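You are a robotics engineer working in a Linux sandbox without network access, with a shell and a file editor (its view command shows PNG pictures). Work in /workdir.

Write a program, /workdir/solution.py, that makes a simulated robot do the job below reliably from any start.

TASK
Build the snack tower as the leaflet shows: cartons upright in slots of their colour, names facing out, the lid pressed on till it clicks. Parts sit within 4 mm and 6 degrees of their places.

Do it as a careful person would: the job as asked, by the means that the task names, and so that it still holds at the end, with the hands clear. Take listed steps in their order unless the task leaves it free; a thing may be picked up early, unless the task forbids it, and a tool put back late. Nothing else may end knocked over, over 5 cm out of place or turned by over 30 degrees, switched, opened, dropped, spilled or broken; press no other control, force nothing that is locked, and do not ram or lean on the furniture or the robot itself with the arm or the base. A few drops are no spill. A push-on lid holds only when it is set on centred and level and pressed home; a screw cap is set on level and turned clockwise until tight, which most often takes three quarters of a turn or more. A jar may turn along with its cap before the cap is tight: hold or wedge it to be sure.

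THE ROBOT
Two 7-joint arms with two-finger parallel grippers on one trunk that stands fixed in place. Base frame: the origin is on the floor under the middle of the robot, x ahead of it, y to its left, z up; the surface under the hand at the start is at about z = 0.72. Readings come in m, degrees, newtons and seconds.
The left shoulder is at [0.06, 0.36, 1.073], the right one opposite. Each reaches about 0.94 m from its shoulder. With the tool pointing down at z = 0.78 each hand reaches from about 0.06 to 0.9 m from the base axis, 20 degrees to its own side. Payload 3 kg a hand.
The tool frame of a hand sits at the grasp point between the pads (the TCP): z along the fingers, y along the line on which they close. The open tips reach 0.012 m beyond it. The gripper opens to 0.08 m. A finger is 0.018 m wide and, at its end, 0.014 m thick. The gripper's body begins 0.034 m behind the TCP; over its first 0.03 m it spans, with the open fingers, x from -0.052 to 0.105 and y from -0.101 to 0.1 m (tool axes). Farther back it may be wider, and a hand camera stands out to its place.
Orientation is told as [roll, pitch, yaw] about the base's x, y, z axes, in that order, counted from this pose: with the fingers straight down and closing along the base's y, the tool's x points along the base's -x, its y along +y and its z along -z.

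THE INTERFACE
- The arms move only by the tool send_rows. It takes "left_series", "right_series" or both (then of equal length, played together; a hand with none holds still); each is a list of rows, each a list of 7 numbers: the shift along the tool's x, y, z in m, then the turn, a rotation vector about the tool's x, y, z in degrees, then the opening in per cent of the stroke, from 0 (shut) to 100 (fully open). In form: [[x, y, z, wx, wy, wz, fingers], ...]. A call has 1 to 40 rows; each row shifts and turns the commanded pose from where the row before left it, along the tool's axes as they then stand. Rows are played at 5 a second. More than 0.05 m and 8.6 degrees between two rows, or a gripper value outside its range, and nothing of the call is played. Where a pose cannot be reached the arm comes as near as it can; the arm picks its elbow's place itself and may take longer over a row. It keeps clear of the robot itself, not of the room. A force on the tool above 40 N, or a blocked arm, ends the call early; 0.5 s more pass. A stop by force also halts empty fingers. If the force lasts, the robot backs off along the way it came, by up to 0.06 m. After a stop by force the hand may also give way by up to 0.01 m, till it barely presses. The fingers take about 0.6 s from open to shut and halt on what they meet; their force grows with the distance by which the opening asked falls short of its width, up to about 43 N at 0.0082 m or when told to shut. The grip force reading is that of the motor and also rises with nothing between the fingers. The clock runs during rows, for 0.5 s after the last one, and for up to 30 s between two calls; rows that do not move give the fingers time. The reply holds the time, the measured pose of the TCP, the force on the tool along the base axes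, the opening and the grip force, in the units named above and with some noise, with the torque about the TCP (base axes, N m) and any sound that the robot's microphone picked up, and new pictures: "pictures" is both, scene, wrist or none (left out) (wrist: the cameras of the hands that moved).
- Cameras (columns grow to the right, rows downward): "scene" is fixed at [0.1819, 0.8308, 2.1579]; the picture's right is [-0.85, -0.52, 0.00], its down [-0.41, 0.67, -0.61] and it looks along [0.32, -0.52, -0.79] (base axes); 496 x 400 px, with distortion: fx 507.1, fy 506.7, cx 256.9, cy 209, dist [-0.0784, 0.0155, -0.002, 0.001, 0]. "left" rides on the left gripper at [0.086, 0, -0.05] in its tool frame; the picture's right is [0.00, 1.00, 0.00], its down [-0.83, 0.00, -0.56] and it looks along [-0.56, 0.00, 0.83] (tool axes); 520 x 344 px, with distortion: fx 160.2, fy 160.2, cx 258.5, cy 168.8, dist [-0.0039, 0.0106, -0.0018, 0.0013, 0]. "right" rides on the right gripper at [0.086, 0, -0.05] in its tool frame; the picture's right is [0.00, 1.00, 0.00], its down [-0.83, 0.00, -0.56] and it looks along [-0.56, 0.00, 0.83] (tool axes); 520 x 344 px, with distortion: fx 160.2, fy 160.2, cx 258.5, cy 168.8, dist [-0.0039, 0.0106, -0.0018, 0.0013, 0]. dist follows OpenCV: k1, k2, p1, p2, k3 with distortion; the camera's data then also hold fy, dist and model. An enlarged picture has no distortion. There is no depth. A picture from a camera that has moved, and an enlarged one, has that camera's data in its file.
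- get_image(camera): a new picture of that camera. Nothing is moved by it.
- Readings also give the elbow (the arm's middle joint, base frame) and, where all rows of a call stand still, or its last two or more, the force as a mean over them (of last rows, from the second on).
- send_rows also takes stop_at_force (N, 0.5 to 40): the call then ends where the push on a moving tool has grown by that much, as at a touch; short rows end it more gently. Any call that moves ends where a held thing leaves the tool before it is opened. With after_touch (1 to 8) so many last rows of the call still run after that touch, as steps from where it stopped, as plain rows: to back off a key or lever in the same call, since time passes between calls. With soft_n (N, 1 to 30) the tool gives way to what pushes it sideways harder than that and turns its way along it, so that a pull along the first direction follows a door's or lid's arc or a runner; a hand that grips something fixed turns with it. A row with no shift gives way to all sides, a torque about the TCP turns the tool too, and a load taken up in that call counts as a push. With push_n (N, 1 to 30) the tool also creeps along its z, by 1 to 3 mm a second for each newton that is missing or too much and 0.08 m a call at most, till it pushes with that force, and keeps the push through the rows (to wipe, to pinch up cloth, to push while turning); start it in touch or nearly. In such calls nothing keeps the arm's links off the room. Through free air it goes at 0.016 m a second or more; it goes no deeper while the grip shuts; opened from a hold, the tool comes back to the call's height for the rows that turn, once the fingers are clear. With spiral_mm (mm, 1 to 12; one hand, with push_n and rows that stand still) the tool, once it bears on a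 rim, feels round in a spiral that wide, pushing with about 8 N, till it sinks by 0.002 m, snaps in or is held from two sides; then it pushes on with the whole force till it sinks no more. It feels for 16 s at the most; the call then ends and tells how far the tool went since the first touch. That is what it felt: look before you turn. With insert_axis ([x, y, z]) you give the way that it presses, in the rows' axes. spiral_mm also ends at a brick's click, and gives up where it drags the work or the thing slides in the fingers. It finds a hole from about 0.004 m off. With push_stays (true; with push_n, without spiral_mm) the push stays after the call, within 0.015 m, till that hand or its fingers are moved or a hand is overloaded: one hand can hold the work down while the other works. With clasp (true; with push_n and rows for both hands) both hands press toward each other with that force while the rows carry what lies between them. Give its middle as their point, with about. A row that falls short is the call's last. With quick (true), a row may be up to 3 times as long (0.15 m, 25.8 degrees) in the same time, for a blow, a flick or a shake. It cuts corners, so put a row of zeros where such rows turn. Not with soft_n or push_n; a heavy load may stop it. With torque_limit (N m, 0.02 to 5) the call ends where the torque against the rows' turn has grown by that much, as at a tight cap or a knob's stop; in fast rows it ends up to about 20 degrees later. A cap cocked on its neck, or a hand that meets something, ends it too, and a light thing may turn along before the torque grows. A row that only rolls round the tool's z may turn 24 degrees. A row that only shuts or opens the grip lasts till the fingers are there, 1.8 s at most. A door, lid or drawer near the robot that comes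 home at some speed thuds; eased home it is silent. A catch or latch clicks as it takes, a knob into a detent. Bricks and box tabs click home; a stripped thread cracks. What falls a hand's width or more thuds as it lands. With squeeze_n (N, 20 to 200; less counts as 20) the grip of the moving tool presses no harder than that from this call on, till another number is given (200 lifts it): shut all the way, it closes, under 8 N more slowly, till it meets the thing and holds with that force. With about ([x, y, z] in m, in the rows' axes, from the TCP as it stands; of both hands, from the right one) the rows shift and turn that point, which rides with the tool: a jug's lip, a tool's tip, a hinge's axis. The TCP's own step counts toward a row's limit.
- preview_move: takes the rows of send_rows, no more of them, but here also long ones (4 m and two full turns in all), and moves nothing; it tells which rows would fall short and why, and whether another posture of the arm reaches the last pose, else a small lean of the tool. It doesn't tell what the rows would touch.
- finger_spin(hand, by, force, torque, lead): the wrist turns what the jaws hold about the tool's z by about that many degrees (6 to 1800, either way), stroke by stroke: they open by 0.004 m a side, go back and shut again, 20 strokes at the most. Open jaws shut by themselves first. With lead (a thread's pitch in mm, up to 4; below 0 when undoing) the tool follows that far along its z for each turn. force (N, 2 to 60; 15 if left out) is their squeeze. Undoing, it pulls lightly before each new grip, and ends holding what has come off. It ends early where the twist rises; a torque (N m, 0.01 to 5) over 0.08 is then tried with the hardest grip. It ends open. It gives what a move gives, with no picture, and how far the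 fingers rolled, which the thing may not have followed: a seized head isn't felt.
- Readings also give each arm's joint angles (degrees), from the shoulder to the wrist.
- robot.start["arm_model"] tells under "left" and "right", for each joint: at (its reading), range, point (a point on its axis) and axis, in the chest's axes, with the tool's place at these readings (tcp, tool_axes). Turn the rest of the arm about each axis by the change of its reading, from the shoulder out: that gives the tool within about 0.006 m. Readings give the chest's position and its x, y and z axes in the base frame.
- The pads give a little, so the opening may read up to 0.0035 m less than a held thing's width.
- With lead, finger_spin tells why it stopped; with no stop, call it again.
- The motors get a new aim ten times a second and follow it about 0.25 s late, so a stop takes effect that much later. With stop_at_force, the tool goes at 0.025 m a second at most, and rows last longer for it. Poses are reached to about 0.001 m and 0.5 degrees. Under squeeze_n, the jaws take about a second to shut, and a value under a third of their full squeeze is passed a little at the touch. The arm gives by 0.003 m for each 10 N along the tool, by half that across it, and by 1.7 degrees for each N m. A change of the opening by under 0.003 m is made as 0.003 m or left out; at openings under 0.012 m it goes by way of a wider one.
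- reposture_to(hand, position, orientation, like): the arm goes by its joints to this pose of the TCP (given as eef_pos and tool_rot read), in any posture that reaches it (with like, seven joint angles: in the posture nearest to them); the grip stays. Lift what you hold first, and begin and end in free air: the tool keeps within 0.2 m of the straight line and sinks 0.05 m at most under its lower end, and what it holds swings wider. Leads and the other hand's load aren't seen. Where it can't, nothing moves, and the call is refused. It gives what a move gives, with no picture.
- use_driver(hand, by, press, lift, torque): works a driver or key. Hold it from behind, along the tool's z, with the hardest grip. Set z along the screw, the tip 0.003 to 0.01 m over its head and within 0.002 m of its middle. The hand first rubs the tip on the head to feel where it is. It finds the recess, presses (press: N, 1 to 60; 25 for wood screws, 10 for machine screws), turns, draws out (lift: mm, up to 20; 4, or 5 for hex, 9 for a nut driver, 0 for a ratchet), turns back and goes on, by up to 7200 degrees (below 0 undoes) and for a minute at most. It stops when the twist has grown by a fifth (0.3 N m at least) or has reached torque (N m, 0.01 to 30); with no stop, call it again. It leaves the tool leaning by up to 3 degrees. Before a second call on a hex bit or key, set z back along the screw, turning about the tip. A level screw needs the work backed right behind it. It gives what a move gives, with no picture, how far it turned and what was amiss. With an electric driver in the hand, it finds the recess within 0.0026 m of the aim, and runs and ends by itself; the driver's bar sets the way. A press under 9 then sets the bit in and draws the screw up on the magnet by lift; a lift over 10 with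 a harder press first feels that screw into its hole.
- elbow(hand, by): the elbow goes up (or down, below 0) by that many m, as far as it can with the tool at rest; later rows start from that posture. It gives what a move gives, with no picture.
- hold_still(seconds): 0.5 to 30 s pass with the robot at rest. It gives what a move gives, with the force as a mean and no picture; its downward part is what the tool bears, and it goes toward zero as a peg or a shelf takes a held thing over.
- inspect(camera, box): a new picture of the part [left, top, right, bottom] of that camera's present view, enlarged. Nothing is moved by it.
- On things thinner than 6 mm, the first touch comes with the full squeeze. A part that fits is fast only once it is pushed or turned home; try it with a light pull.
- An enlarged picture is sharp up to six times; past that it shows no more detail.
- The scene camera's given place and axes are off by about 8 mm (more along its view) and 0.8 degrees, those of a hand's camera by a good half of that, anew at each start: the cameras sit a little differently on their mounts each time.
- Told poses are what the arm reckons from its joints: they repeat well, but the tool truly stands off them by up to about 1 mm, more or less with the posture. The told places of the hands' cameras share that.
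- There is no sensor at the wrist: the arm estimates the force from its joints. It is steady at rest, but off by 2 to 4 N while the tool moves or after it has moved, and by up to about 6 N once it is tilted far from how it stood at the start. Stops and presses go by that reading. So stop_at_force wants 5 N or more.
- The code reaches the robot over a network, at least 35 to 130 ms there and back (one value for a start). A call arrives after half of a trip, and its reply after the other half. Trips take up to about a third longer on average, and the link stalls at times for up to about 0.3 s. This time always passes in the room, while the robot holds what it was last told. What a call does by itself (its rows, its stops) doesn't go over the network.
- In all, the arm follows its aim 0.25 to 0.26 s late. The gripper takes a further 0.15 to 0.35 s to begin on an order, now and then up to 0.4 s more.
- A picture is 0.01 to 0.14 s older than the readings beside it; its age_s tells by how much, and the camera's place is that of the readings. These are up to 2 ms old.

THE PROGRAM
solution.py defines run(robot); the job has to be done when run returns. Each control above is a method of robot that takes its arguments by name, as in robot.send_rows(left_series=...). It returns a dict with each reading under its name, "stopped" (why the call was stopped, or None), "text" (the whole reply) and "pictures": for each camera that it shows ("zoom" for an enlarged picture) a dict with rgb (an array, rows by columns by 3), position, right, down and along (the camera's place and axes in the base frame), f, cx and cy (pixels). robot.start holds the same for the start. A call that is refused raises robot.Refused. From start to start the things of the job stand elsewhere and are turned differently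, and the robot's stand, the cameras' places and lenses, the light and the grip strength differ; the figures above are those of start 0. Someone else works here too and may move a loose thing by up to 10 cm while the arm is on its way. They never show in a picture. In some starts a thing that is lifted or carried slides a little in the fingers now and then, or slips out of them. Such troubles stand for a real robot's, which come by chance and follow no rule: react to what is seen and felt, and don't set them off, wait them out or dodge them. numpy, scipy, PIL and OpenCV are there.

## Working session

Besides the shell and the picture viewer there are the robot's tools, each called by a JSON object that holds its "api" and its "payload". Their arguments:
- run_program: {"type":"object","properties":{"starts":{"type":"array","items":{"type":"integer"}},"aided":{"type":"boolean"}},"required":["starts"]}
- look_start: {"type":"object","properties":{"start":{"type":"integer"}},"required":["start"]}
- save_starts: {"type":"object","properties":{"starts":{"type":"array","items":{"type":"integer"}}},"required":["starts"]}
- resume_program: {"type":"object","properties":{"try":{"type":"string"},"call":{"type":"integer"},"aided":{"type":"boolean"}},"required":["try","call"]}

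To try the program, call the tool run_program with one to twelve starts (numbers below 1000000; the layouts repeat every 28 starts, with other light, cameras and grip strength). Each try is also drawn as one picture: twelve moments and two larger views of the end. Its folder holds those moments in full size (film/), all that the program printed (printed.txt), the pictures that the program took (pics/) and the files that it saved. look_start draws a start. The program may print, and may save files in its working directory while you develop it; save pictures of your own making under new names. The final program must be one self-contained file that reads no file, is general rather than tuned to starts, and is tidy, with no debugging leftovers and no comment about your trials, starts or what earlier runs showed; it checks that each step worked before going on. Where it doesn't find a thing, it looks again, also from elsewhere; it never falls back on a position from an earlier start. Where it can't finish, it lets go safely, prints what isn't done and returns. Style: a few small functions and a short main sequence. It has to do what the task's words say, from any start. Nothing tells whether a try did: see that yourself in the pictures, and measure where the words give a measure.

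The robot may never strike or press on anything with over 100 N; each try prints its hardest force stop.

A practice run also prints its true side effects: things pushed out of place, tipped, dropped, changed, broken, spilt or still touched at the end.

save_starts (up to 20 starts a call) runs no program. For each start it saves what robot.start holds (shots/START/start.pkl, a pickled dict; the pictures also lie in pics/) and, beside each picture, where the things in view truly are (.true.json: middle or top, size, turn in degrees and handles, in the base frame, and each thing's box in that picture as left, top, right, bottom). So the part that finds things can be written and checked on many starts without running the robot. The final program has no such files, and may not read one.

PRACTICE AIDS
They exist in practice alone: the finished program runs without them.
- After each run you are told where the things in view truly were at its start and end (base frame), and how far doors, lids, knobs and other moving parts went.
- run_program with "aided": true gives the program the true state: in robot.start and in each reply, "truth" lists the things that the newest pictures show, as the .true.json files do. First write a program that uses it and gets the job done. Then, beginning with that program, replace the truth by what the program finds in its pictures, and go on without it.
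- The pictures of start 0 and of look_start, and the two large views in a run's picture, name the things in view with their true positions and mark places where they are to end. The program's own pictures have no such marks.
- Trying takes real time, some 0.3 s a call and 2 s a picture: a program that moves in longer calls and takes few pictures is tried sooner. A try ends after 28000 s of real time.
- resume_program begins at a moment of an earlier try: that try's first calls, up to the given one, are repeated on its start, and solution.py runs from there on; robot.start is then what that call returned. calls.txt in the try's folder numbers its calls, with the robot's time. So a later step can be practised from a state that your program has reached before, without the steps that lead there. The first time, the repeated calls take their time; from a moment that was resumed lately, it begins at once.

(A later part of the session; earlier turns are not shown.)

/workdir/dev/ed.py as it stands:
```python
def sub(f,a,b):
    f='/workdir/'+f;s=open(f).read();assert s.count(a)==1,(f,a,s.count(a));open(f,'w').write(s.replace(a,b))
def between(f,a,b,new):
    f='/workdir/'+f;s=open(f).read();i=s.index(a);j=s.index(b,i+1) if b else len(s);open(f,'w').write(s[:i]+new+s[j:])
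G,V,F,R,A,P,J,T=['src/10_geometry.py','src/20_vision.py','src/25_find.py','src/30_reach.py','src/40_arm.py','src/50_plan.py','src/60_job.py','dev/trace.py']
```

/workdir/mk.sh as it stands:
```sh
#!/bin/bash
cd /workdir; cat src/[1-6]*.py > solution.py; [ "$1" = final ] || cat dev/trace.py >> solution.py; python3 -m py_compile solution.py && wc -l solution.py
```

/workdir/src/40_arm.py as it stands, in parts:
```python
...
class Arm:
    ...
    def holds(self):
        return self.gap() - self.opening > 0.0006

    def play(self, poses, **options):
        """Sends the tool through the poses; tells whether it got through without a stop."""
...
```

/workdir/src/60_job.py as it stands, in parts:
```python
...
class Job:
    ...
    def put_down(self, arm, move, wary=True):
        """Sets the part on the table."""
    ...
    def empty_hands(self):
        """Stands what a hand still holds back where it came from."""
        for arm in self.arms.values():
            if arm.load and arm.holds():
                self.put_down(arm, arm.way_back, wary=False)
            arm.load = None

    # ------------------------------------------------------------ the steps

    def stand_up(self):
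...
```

View /workdir/o0.png

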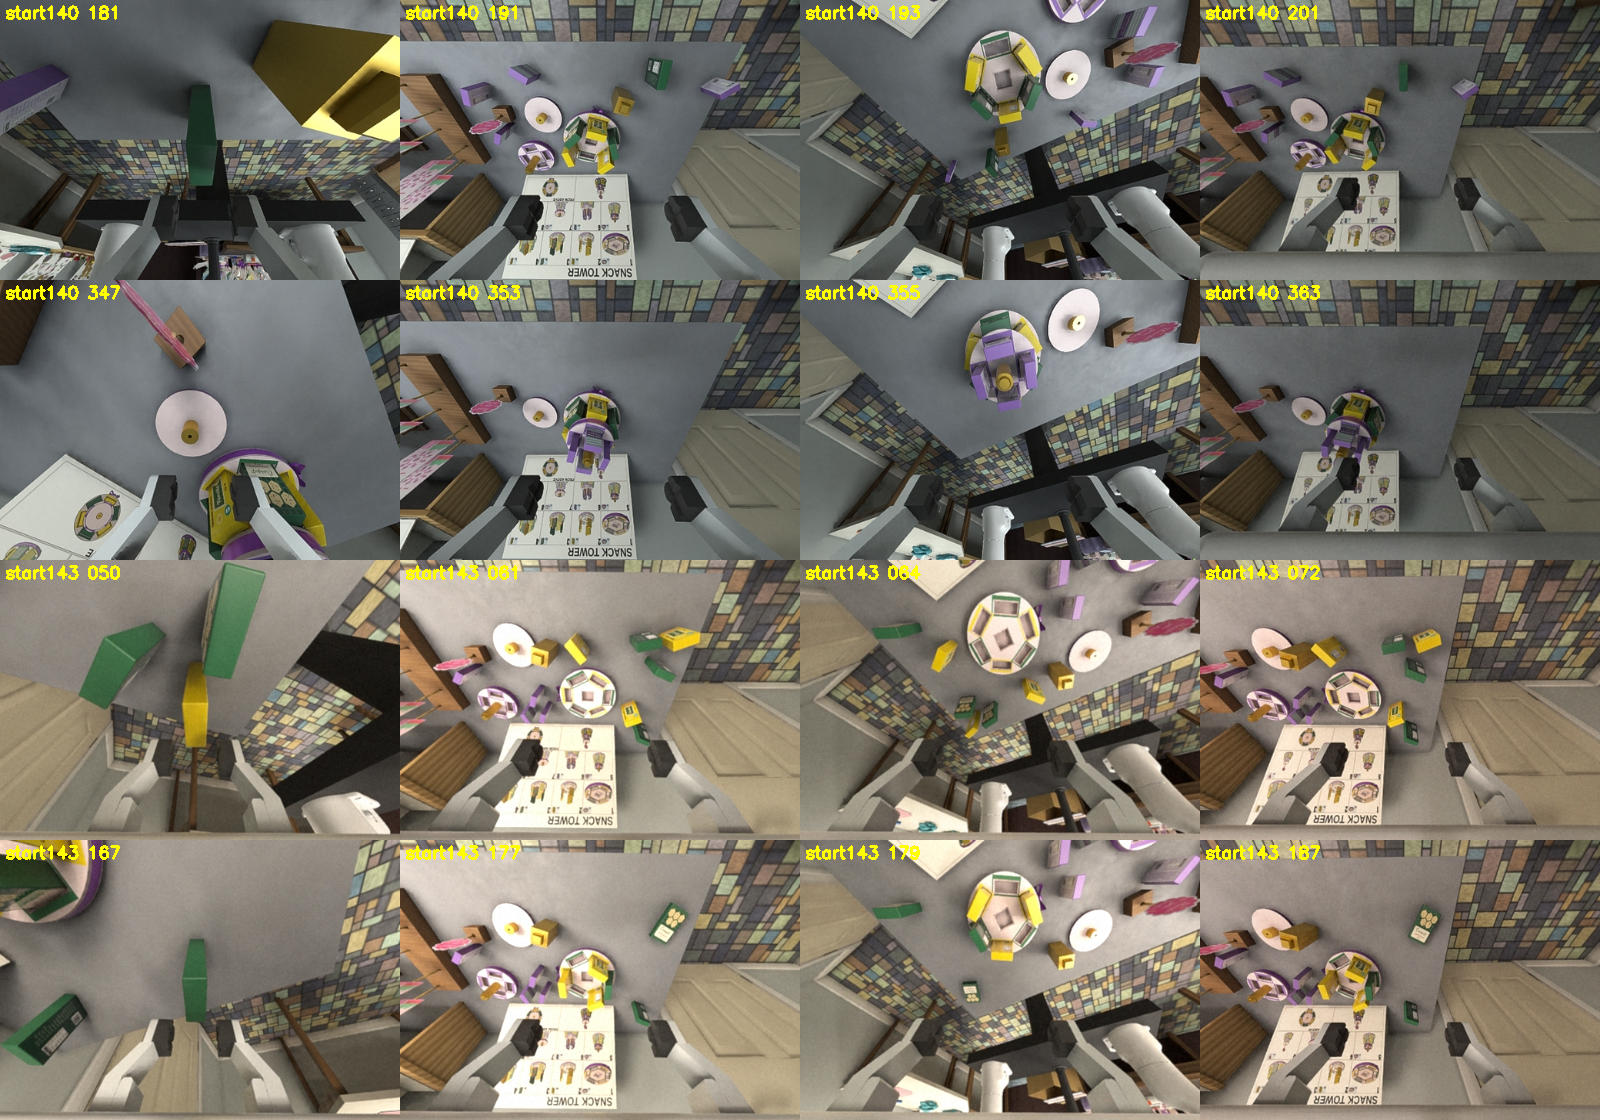

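View /workdir/o1.png

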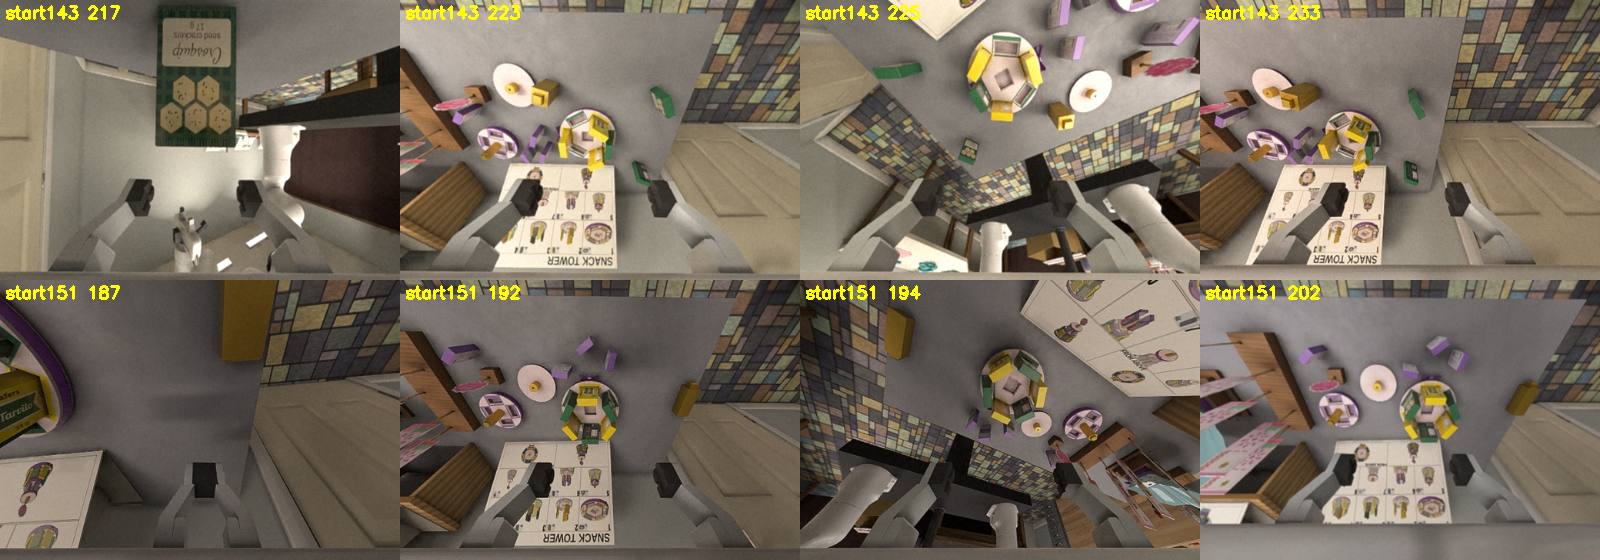

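```bash
cd /workdir && cat src/40_arm.py; grep -n "" runs/044_start151/calls.txt | sed -n 150,175p; ls runs/044_start151/pics | grep png | sed -n 38,48p
```

```text
# ---------------------------------------------------------------- moving


class Surprise(Exception):
    """Things are not as they were last seen."""


class Stuck(Exception):
    """The job can't go on."""


def glide(side, start, end, step=0.03, turn=7.5):
    """Poses from start to end; the hand turns the way round that its last joint allows."""
    yaws = [yaw_of(pose @ DOWN) for pose in (start, end)]
    leans = [Rotation.from_matrix((pose @ DOWN @ frame(yaw=-yaw))[:3, :3]).as_rotvec()
             for pose, yaw in zip((start, end), yaws)]
    spin = side * (posture(side, end)[4] - posture(side, start)[4])
    spin += wrap(yaws[1] - yaws[0] - spin)
    shift, lean = end[:3, 3] - start[:3, 3], leans[1] - leans[0]
    angle = np.hypot(spin, np.degrees(np.linalg.norm(lean)))
    count = int(max(np.linalg.norm(shift) / step, angle / turn)) + 1
    return [nudge(np.r_[start[:3, 3] + t * shift, leans[0] + t * lean]) @ frame(yaw=yaws[0] + t * spin) @ DOWN
            for t in np.arange(1, count + 1) / count]


def within_reach(side, poses, spare=0.0):
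    """The poses, drawn toward the shoulder where they lie too far out."""
    poses = np.array(poses)
    for _ in range(3):
        inward = unit([0.06, 0.36 * side] - poses[:, :2, 3])
        poses[:, :2, 3] += inward * np.maximum(spare - posture(side, poses)[2], 0)[:, None]
    return poses


def route(side, start, end, balls, solids):
    """Up, across and down, at the least height that keeps the hand and its load clear."""
    lowest, best = max(start[2, 3], end[2, 3]), (-np.inf, None)
    for height in np.arange(lowest, max(lowest, 1.16) + 0.001, 0.02):
        tops = [raised(pose, height - pose[2, 3]) for pose in (start, end)]
        way = within_reach(side, [tops[0], *glide(side, *tops, 0.008, 3)])
        gaps, steps = clearance(side, way, balls, solids), 0.002 * np.arange(len(way))
        ends = np.maximum(gaps[[0, -1]], 0.004) - 0.003
        spare = (gaps - np.minimum(np.minimum(ends[0] + steps, ends[1] + steps[::-1]), 0.02)).min()
        if spare > best[0] + 0.002 or spare >= 0:
            best = spare, tops
        if spare >= 0:
            break
    corners = [start, *best[1], end]
    legs = [glide(side, a, b) for a, b in zip(corners, corners[1:]) if not np.allclose(a, b, atol=1e-4)]
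    return [*within_reach(side, [start] + [pose for leg in legs for pose in leg + leg[-1:]])[1:-1], end]


class Arm:
    def __init__(self, robot, name):
        self.robot, self.name, self.side = robot, name, SIDES[name]
        self.reply, self.heard = robot.start, ""
        self.aim, self.opening = self.pose(), self.gap()
        self.first_pose = self.aim
        self.mount = np.eye(4)  # how the camera truly sits against its told place
        self.grey = None  # how it shows the table
        self.load, self.hold = None, None  # the part in the fingers, and the tool's pose in that part's frame
        self.way_back = None  # the move that would return it
        self.home = frame(0.45, 0.52 * self.side, 1.11) @ DOWN

    def pose(self):
        roll, pitch, yaw = self.reply[self.name + "_tool_rot"]
        return frame(*self.reply[self.name + "_eef_pos"], yaw, pitch, roll) @ DOWN

    def gap(self):
        return self.reply[self.name + "_finger_gap"]

    def force(self):
        return self.reply[self.name + "_ft_force"][2]

    def holds(self):
        return self.gap() - self.opening > 0.0006

    def play(self, poses, **options):
        """Sends the tool through the poses; tells whether it got through without a stop."""
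        rows = []
        for a, b in zip([self.aim, *poses], poses):
            step = inv(a) @ b
            turn = Rotation.from_matrix(step[:3, :3]).as_rotvec(degrees=True)
            rows.append(np.r_[step[:3, 3], turn, np.clip(self.opening / 0.0008, 0, 100)].tolist())
        for first in range(0, len(rows), 40):
            self.reply = self.robot.send_rows(**{self.name + "_series": rows[first:first + 40]}, **options)
            self.heard += self.reply.get("heard") or ""
            if self.reply["stopped"]:
                self.aim = self.pose()
                return False
        off = change_of(inv(poses[-1]) @ self.pose())
        self.aim = poses[-1] @ nudge(off * (1 if np.linalg.norm(off[:3]) > 0.002 else 0.25))
        return True

    def slide(self, end, step=0.02, **options):
        """A straight move."""
        return self.play(glide(self.side, self.aim, end, step, step * 350) + [end], **options)

    def fingers(self, opening, **options):
        self.opening = opening
        self.play([self.aim], **options)

    def grasp(self, kind, width):
        """Shuts the fingers on a part; on a carton only so far that it stays whole, and step by step if held askew."""
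        if kind not in CARTONS:
            return self.fingers(0, squeeze_n=200)
        square = max(size for size in SHAPES[kind][0][:2] if size < width + 0.0005)
        for size in np.arange(square, width + 0.002, 0.003)[::-1]:
            self.fingers(size - 0.0045, squeeze_n=20)
            if self.gap() - self.opening > 0.0013:
                break

    def travel(self, end, solids):
        """Goes to the pose clear of the solids, and arrives with the elbow up, where the arm is truest."""
        if not self.play(route(self.side, self.aim, end, self.balls(), solids)):
            raise Surprise(self.reply["stopped"])
        if apart(self.aim, end)[0] > 0.025:
            self.reply = self.robot.reposture_to(
                hand=self.name, position=self.home[:3, 3].tolist(), orientation=[0, 0, 0],
                like=list(self.robot.start[self.name + "_joint angles"]))
            self.aim = self.pose()
            raise Surprise(f"the {self.name} arm fell short")
        if np.linalg.norm(posture(self.side, end)[1] - self.reply[self.name + "_elbow"]) > 0.06:
            self.reply = self.robot.elbow(hand=self.name, by=0.2)
            self.aim = self.pose()
            self.slide(end)

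    def balls(self):
        """Balls that fill the hand and what it carries, in the tool's frame."""
        balls = hand_balls(max(self.gap(), self.opening))
        if self.load:
            rim = apply(inv(self.hold), outline(self.load)[0][::3, 0])
            balls = np.vstack([balls, np.c_[rim, np.full(len(rim), 0.004)]])
        return balls

    def look(self, at=None):
        """The camera's whole view, or an enlarged part of it around a point."""
        box = [0, 0, 520, 344]
        if at is not None:
            u, v = map(int, np.clip(self.view_from(self.pose()).project(at[None])[0], (100, 66), (420, 278)))
            box = [u - 100, v - 66, u + 100, v + 66]
        picture = self.robot.inspect(camera=self.name, box=box)["pictures"]["zoom"]
        if self.load:
            self.load.pose = self.pose() @ inv(self.hold)
        return View(self, picture, self.pose(), self.gap())

    def view_from(self, pose):
        """The view, as far as its geometry goes, that the camera would have with the tool at this pose."""
        picture = dict(self.robot.start["pictures"][self.name])
        first = self.first_pose
        for key in ("right", "down", "along"):
            picture[key] = (pose @ inv(first))[:3, :3] @ picture[key]
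        picture["position"] = apply(pose @ inv(first), np.array([picture["position"]]))[0]
        return View(self, picture, pose, self.gap())


150:150 299.5 s send_rows
151:151 299.6 s inspect
152:152 300.6 s send_rows
153:153 303.1 s send_rows
154:154 304.8 s send_rows
155:155 305.9 s send_rows
156:156 307.6 s send_rows
157:157 307.7 s inspect
158:158 309.6 s send_rows
159:159 313.0 s send_rows
160:160 313.0 s inspect
161:161 315.5 s send_rows
162:162 315.6 s inspect
163:163 320.5 s send_rows
164:164 320.6 s inspect
165:165 323.0 s send_rows
166:166 323.1 s inspect
167:167 329.4 s send_rows
168:168 332.8 s send_rows
169:169 332.8 s inspect
170:170 335.2 s send_rows
171:171 335.2 s inspect
172:172 340.4 s send_rows
173:173 340.4 s inspect
174:174 342.8 s send_rows
175:175 342.8 s inspect
154_zoom.png
160_zoom.png
163_zoom.png
168_zoom.png
171_zoom.png
178_zoom.png
180_zoom.png
187_zoom.png
190_zoom.png
192_zoom.png
194_zoom.png
```

```bash
cd /workdir && cat dev/trace.py; cat dev/mkdrop.py | head -60
```

```text
# ======== development logger
import pickle, time, traceback
_F=open('log.txt','w');_V=[];_T={};_R=[None]
_KIND={'large':'large tier','yellow':'yellow','green':'green','gold':'column','small':'small tier','purple':'purple','round':'lid','pink':'topper'}
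def _log(*a): print('%6.1f'%_R[0].clock,*a,file=_F,flush=True)
def _p(P):
    t=np.degrees(np.arccos(np.clip(abs(P[2,2]),0,1)))
    return '(%.4f %.4f %.4f y%.1f t%.1f)'%(*P[:3,3],yaw_of(P),t)
def _d(a,b):
    s=inv(a)@b;return '[%.1f %.1f %.1f | %.1f %.1f %.1f]'%(*(s[:3,3]*1000),*Rotation.from_matrix(s[:3,:3]).as_rotvec(degrees=True))
class _Robot:
    def __init__(s,r): s.r=r;s.Refused=r.Refused;s.start=r.start;s.clock=0;s.truth=None;s.n=0;s.seen=[];s.pos={n:np.zeros(3) for n in SIDES}
    def __getattr__(s,k):
        def call(**kw):
            r=getattr(s.r,k)(**kw);s.clock=r.get('clock',s.clock);s.n+=1
            s.pos={n:r.get(n+'_eef_pos',s.pos[n]) for n in SIDES}
            if r.get('truth'):
                s.truth=r['truth'];job=_T.get('job')
                for t in s.truth:
                    if t['name'].split()[0] not in _KIND: continue
                    c=np.array(t['centre']);old=[o for n,o in s.seen if n==t['name']]
                    if not old or min(np.linalg.norm(c-o) for o in old)>.004:
                        s.seen.append((t['name'],c))
                        if s.n>18 and c[2]<.79 and min(np.linalg.norm(np.array(r.get(n+'_eef_pos',s.pos[n]))-c) for n in SIDES)>.1 and (c[2]<.765 or t.get('tilt')):
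                            _log('MOVED call',s.n,t['name'],t['centre'],t['yaw'],'tilt',t.get('tilt'))
            if k=='elbow': _log('    elbow',kw['hand'],r[kw['hand']+'_elbow'],r[kw['hand']+'_joint angles'])
            if k=='reposture_to': _log('REPOSTURE',kw['hand'],r['stopped'])
            if k=='send_rows':
                n='left' if 'left_series' in kw else 'right'
                if r[n+'_joint angles'][3]<34: _log('    STRETCHED',n,r[n+'_joint angles'])
                if r['stopped'] or r.get('heard') or abs(np.array(r[n+'_ft_force'])).max()>6: _log('    !call',s.n,n,'stopped:',r['stopped'],'heard:',r.get('heard'),'F',r[n+'_ft_force'],r[n+'_eef_pos'],'gap',r[n+'_finger_gap'])
            return r
        return call
_look=Arm.look
def _look2(self,*a,**k):
    v=_look(self,*a,**k);v.n=len(_V)
    _V.append(dict(arm=self.name,rgb=v.rgb.astype(np.uint8),told=v.told,focal=v.focal,middle=v.middle,tool=self.pose(),gap=self.gap(),mount=self.mount,truth=_R[0].truth,call=_R[0].n,
        parts=[(p.kind,p.pose,p.seat) for p in _T['job'].scene.parts] if _T['job'].scene else []))
    _log('  view',v.n,'call',_R[0].n,self.name,_p(self.pose()@DOWN),'gap',self.gap(),'elb %.0f'%(1000*np.linalg.norm(posture(self.side,self.pose())[1]-self.reply[self.name+'_elbow'])),'aimerr',_d(self.aim,self.pose()));return v
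Arm.look=_look2
def _err(part):
    tr=''
    if _R[0].truth and part.kind in ORDER:
        c=apply(part.pose,np.array([[0,-.009*(part.kind=='large tier'),(SHAPES[part.kind][-1][3] if part.kind!='topper' else .109)/2]]))[0]
        T=[t for t in _R[0].truth if _KIND.get(t['name'].split()[0])==part.kind]
        if T: t=min(T,key=lambda t:np.linalg.norm(t['centre']-c));tr='ERR %s yaw %.0f tilt %s/%.0f'%(((c-t['centre'])*1000).round(1),wrap(yaw_of(part.pose)-t['yaw']),t.get('tilt'),np.degrees(np.arccos(min(1,part.pose[2,2]))))
    return tr
_fit=fit
def fit(views,part,others,*a,**k):
    before=part.pose;r=_fit(views,part,others,*a,**k);who=[f.name for f in traceback.extract_stack(limit=5)[:-1] if f.name not in('match','likeness','<listcomp>')][-1]
    if who in('find_fallen','<genexpr>') or who=='check_around' and not r<.4 or len(views)>3 and r>.65 and who in('find','confirm','update'): return r
    _log('    fit',who,part.kind,'%.2f'%r,_d(before,part.pose),_err(part));return r
_col=coloured
def coloured(views,points,colour,solids):
    r=_col(views,points,colour,solids)
    if r<.6 and len(points)==28 and len(views)<4: _log('    colour',colour,'%.2f'%r,len(views))
    return r
_ff=find_fallen
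def find_fallen(views,kind,*a):
    r=_ff(views,kind,*a);_log('FALLEN',kind,*[_p(p.pose)+_err(p) for p in r]);return r
_ct=contrasts
def contrasts(views,part,*a):
    r=_ct(views,part,*a)
    if len(views)==1: _log('    contrasts',part.kind,r.round(2))
    return r
def _wrap(name):
    f=getattr(Job,name)
    def g(self,*a,**k):
        _T['job']=self;m=[x for x in a if isinstance(x,Move) and x.part]
        _log(name,*(['%s cost %.1f side %d tilt %.0f w%.0f'%(m[0].part.kind,m[0].cost,m[0].grip.side,np.degrees(np.arccos(min(1,-m[0].grip.hold[2,2]))),m[0].grip.width*1000),_p(m[0].part.pose),'->',m[0].seat,_p(m[0].end)] if m and name in('take','slide_tier') else []),'call',_R[0].n)
        try: return f(self,*a,**k)
        except (Surprise,Stuck) as e:
            if not getattr(e,'told',0): e.told=1;_log('RAISED',type(e).__name__,e)
            raise
    setattr(Job,name,g)
for _n in 'first_survey survey take slide_tier put_in put_down study stand_up press empty_hands withdraw'.split(): _wrap(_n)
_ml=Job.measure_load
def _ml2(self,arm,*a,**k):
    h=arm.hold;v=_ml(self,arm,*a,**k);part=arm.load;P=arm.pose()@inv(arm.hold)
    _log('    hold change',_d(inv(h),inv(arm.hold)),_err(Part(part.kind,P)));return v
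Job.measure_load=_ml2
_run=run
def run(robot):
    _R[0]=_Robot(robot);t=time.time()
    try: _run(_R[0])
    except Exception: _log(traceback.format_exc());print(traceback.format_exc()[-600:])
    print('real %.0fs cpu %.0fs views %d'%(time.time()-t,time.process_time(),len(_V)))
    for v in _V: v['rgb']=cv2.imencode('.jpg',v['rgb'],[1,97,cv2.IMWRITE_JPEG_SAMPLING_FACTOR,cv2.IMWRITE_JPEG_SAMPLING_FACTOR_444])[1]
    pickle.dump(dict(views=_V,grey={a.name:a.grey for a in _T['job'].arms.values()},mount={a.name:a.mount for a in _T['job'].arms.values()}),open('log.pkl','wb'))
# builds a practice program: resumes before the topper's step, drops the topper again and again
import sys,pickle,re,subprocess,numpy as np
drops=sys.argv[1];S={}
for run in sys.argv[2:]:
    D=pickle.load(open(f'/workdir/runs/{run}/log.pkl','rb'))
    l=[l for l in open(f'/workdir/runs/{run}/log.txt') if ' take topper' in l][0].split();call=int(l[-1])
    v=[v for v in D['views'] if v['call']>call][0];print(run,call)
    S[float(l[0])]=dict(parts=[(k,p.tolist(),s) for k,p,s in v['parts']],mount={k:m.tolist() for k,m in D['mount'].items()},grey={k:np.array(g).tolist() for k,g in D['grey'].items()},
      first=[(k,p.tolist()) for k,p,s in [w for w in D['views'] if w['parts']][0]['parts']])
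subprocess.run('/workdir/mk.sh')
open('/workdir/solution.py','a').write(f'''
_SS={S!r}
def _run(robot):
    _S=_SS[min(_SS,key=lambda t:abs(t-robot.start['clock']))]
    robot.start=dict(robot.start);robot.start["pictures"]={{n:robot.get_image(camera=n)["pictures"][n] for n in SIDES}}
    job=_T['job']=Job(robot)
    for a in job.arms.values(): a.mount=np.array(_S['mount'][a.name]);a.grey=np.array(_S['grey'][a.name])
    job.scene=Scene([Part(k,np.array(p)) for k,p in _S['first']]);job.scene.parts=[]
    for k,p,s in _S['parts']:
        q=Part(k,np.array(p));q.seat=s;q.read=True;job.scene.parts.append(q)
    home=job.scene.one('topper').pose
    for x,y,z,yaw,pitch,roll in {drops}:
        top=job.scene.one('topper');top.seat=None;job.moves=0
        end=frame(x,y,z)@home@frame(yaw=yaw,pitch=pitch,roll=roll)
        arm=job.take(best_move(top,alike('topper',end),job.scene.solids(top)));_log('DROP',x,y,z)
        arm.travel(arm.way_back and min(alike('topper',end),key=lambda e:strain(arm.side,e@arm.hold))@arm.hold,job.solids(top))
        arm.load=None;arm.fingers(0.02)
        try:
            job.survey();t=[t for t in robot.truth or [] if 'topper' in t['name']];p=job.scene.one('topper')
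            print('lies',[(t['centre'],t['yaw'],t.get('tilt')) for t in t],_p(p.pose),_err(p))
            job.build()
        except (Stuck,Surprise) as e: print('Stopped:',e);break
        print(' ->',[(t['centre'],t['yaw'],t.get('tilt')) for t in robot.truth or [] if 'topper' in t['name']],'moves',job.moves)
    job.withdraw()
''')
```

```bash
cd /workdir && cp solution.py final_v6.py && grep -n "GRIPS = " -A10 src/50_plan.py | head -30; grep -n "SHAPES = " -A14 src/10_geometry.py; cat > solution.py <<'E'
def run(robot):
    s=robot.start
    print(s['text'][:900])
    def col(r): return [(t['name'],t['centre'],t.get('tilt')) for t in r.get('truth') or [] if 'column' in t['name']]
    for i in range(3):
        r=robot.get_image(camera='left');print(r['clock'],r['left_finger_gap'],r['left_eef_pos'],col(r))
        r=robot.get_image(camera='scene');print(col(r))
        robot.hold_still(seconds=0.5)
E
```

```text
102:SHAPES = {  # solids as width, depth (None: round), bottom, top
103-    "large tier": [(0.184, None, 0, 0.022)],
104-    "yellow": [(0.052, 0.020, 0, 0.088)],
105-    "green": [(0.052, 0.020, 0, 0.088)],
106-    "column": [(0.036, 0.036, 0, 0.090), (0.022, 0.022, 0.090, 0.103)],
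107-    "small tier": [(0.124, None, 0, 0.022), (0.026, None, 0.022, 0.078), (0.015, None, 0.078, 0.085)],
108-    "purple": [(0.038, 0.016, 0, 0.070)],
109-    "lid": [(0.108, None, 0, 0.012), (0.024, None, 0.012, 0.036)],
110-    "topper": [(0.0044, None, 0, 0.050)],
111-    "stand": [(0.04, 0.04, 0, 0.03)],
112-    "rack": [(0.28, 0.085, 0, 0.034)],
113-    "leaflet": [],
114-}
115-OFF_CENTRE = {
116-    "large tier": [(frame(y=-0.1), (0.058, 0.022, 0, 0.022))],
```

{"api": "resume_program", "payload": {"try": "044_start151", "call": 155, "aided": true}}

```text
start 151: the program crashed; ended at 306 s after 1 calls; force stops 0; side effects: none; picture: runs/045_start151/film.png
truly, at the start (base frame, m): large round tier middle [0.746, 0.03, 0.731], turned -90.0 degrees; yellow wafer carton middle [0.753, -0.155, 0.764], turned 77.0 degrees; green cracker carton middle [0.586, 0.187, 0.764], turned 48.0 degrees; yellow wafer carton middle [0.533, -0.036, 0.764], turned 156.0 degrees; green cracker carton middle [0.787, 0.171, 0.764], turned 100.0 degrees; yellow wafer carton middle [0.702, 0.172, 0.764], turned 123.0 degrees; green cracker carton middle [0.659, 0.273, 0.764], turned -109.0 degrees; gold square column middle [0.8, 0.281, 0.771], turned -95.0 degrees; small round tier middle [0.736, -0.265, 0.762], turned -176.0 degrees; purple sweet carton middle [0.568, -0.277, 0.755], turned -53.0 degrees; purple sweet carton middle [0.547, 0.025, 0.755], turned 126.0 degrees; purple sweet carton middle [0.604, -0.038, 0.755], turned 81.0 degrees; purple sweet carton middle [0.577, 0.083, 0.755], turned 168.0 degrees; pink thank-you topper middle [0.626, -0.245, 0.78], turned -90.0 degrees; round lid with gold knob middle [0.649, -0.128, 0.738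], turned -89.0 degrees; banknote on a skewer middle [0.602, -0.4, 0.849], turned -90.0 degrees
truly, at the end (base frame, m): large round tier middle [0.717, 0.029, 0.731], turned -90.0 degrees; yellow wafer carton middle [0.66, 0.028, 0.77], turned -90.0 degrees; green cracker carton middle [0.79, 0.03, 0.77], turned 90.0 degrees; yellow wafer carton middle [0.759, -0.028, 0.77], turned 30.0 degrees; green cracker carton middle [0.692, 0.085, 0.77], turned -150.0 degrees; yellow wafer carton middle [0.759, 0.085, 0.77], turned 150.0 degrees; green cracker carton middle [0.693, -0.028, 0.77], turned -30.0 degrees; gold square column middle [0.738, 0.283, 0.738], turned -92.0 degrees; small round tier middle [0.736, -0.265, 0.762], turned -176.0 degrees; purple sweet carton middle [0.568, -0.277, 0.755], turned -53.0 degrees; purple sweet carton middle [0.547, 0.025, 0.755], turned 126.0 degrees; purple sweet carton middle [0.604, -0.038, 0.755], turned 81.0 degrees; purple sweet carton middle [0.577, 0.083, 0.755], turned 168.0 degrees; pink thank-you topper middle [0.626, -0.245, 0.78], turned -90.0 degrees; round lid with gold knob middle [0.649, -0.128, 0.738], turned -89.0 degrees; banknote on a skewer middle [0.542, -0.445, 0.849], turned -90.0 degrees
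clock: 305.9
left_eef_pos: [0.7995, 0.2804, 0.889]
left_tool_rot: [0.1, -0.3, -5.3]
left_ft_force: [-0.4, -1.9, -0.6]
left_ft_torque: [0.18, -0.07, -0.18]
left_finger_gap: 0.026
left_grasp_force: 0.1
left_joint angles: [13.3, 46.9, -10.0, 75.8, 8.4, 57.7, -3.3]
left_elbow: [0.3419, 0.3079, 1.2289]
right_eef_pos: [0.4502, -0.5206, 1.1103]
right_tool_rot: [-0.1, 0.2, 0.2]
right_ft_force: [1.1, -1.5, 0.6]
right_ft_torque: [0.26, 0.15, 0.0]
right_finger_gap: 0.0576
right_grasp_force: 0.0
right_joint angles: [-5.8, -24.4, -14.8, 137.0, -6.7, 66.9, -16.8]
right_elbow: [-0.0, -0.375, 1.3939]
left joints allow a turn about the tool's z of: [230.0, -130.0]
chest position: [0.0001, 0.0, 1.073]
chest axes: [[1.0, 0.0, 0.0001], [0.0, 1.0, 0.0001], [-0.0001, -0.0001, 1.0]]
stopped in row 4 (left hand): the held thing left the tool; the commanded pose is now the measured one
Traceback (most recent call last):
  File "solution.py", line 6, in run
    r=robot.get_image(camera='left');print(r['clock'],r['left_finger_gap'],r['left_eef_pos'],col(r))
                                           ~^^^^^^^^^
KeyError: 'clock'
```

```bash
cd /workdir && cp final_v6.py solution.py && ls runs | tail -2
```

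```text
044_start151
045_start151
```

```bash
cd /workdir && cmp solution.py final_v6.py && echo "solution.py is v6" && cd dev && python3 - <<'E'
from ed import *
sub(J,'''        for arm in self.arms.values():
            if arm.load and arm.holds():
                self.put_down(arm, arm.way_back, wary=False)
            arm.load = None
''','''        for arm in self.arms.values():
            if arm.load:
                arm.play([arm.aim] * 3)  # fingers that have lost their part need a moment to shut
                if arm.holds():
                    self.put_down(arm, arm.way_back, wary=False)
            arm.load = None
''')
E
cd /workdir && ./mk.sh final && diff final_v6.py solution.py; grep -n "holds()" solution.py; grep -n -E "open\(|pickle|import " solution.py
```

```text
solution.py is v6
1484 solution.py
1415,1416c1415,1418
<             if arm.load and arm.holds():
<                 self.put_down(arm, arm.way_back, wary=False)
---
>             if arm.load:
>                 arm.play([arm.aim] * 3)  # fingers that have lost their part need a moment to shut
>                 if arm.holds():
>                     self.put_down(arm, arm.way_back, wary=False)
1294:        if not arm.holds():
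1303:        if not arm.holds():
1382:        if not arm.holds():
1417:                if arm.holds():
7:from collections import namedtuple
8:from contextlib import suppress
9:from copy import copy
10:from functools import cache
11:from itertools import permutations, product
13:import cv2
14:import numpy as np
15:from scipy.ndimage import gaussian_filter1d
16:from scipy.spatial.transform import Rotation
```

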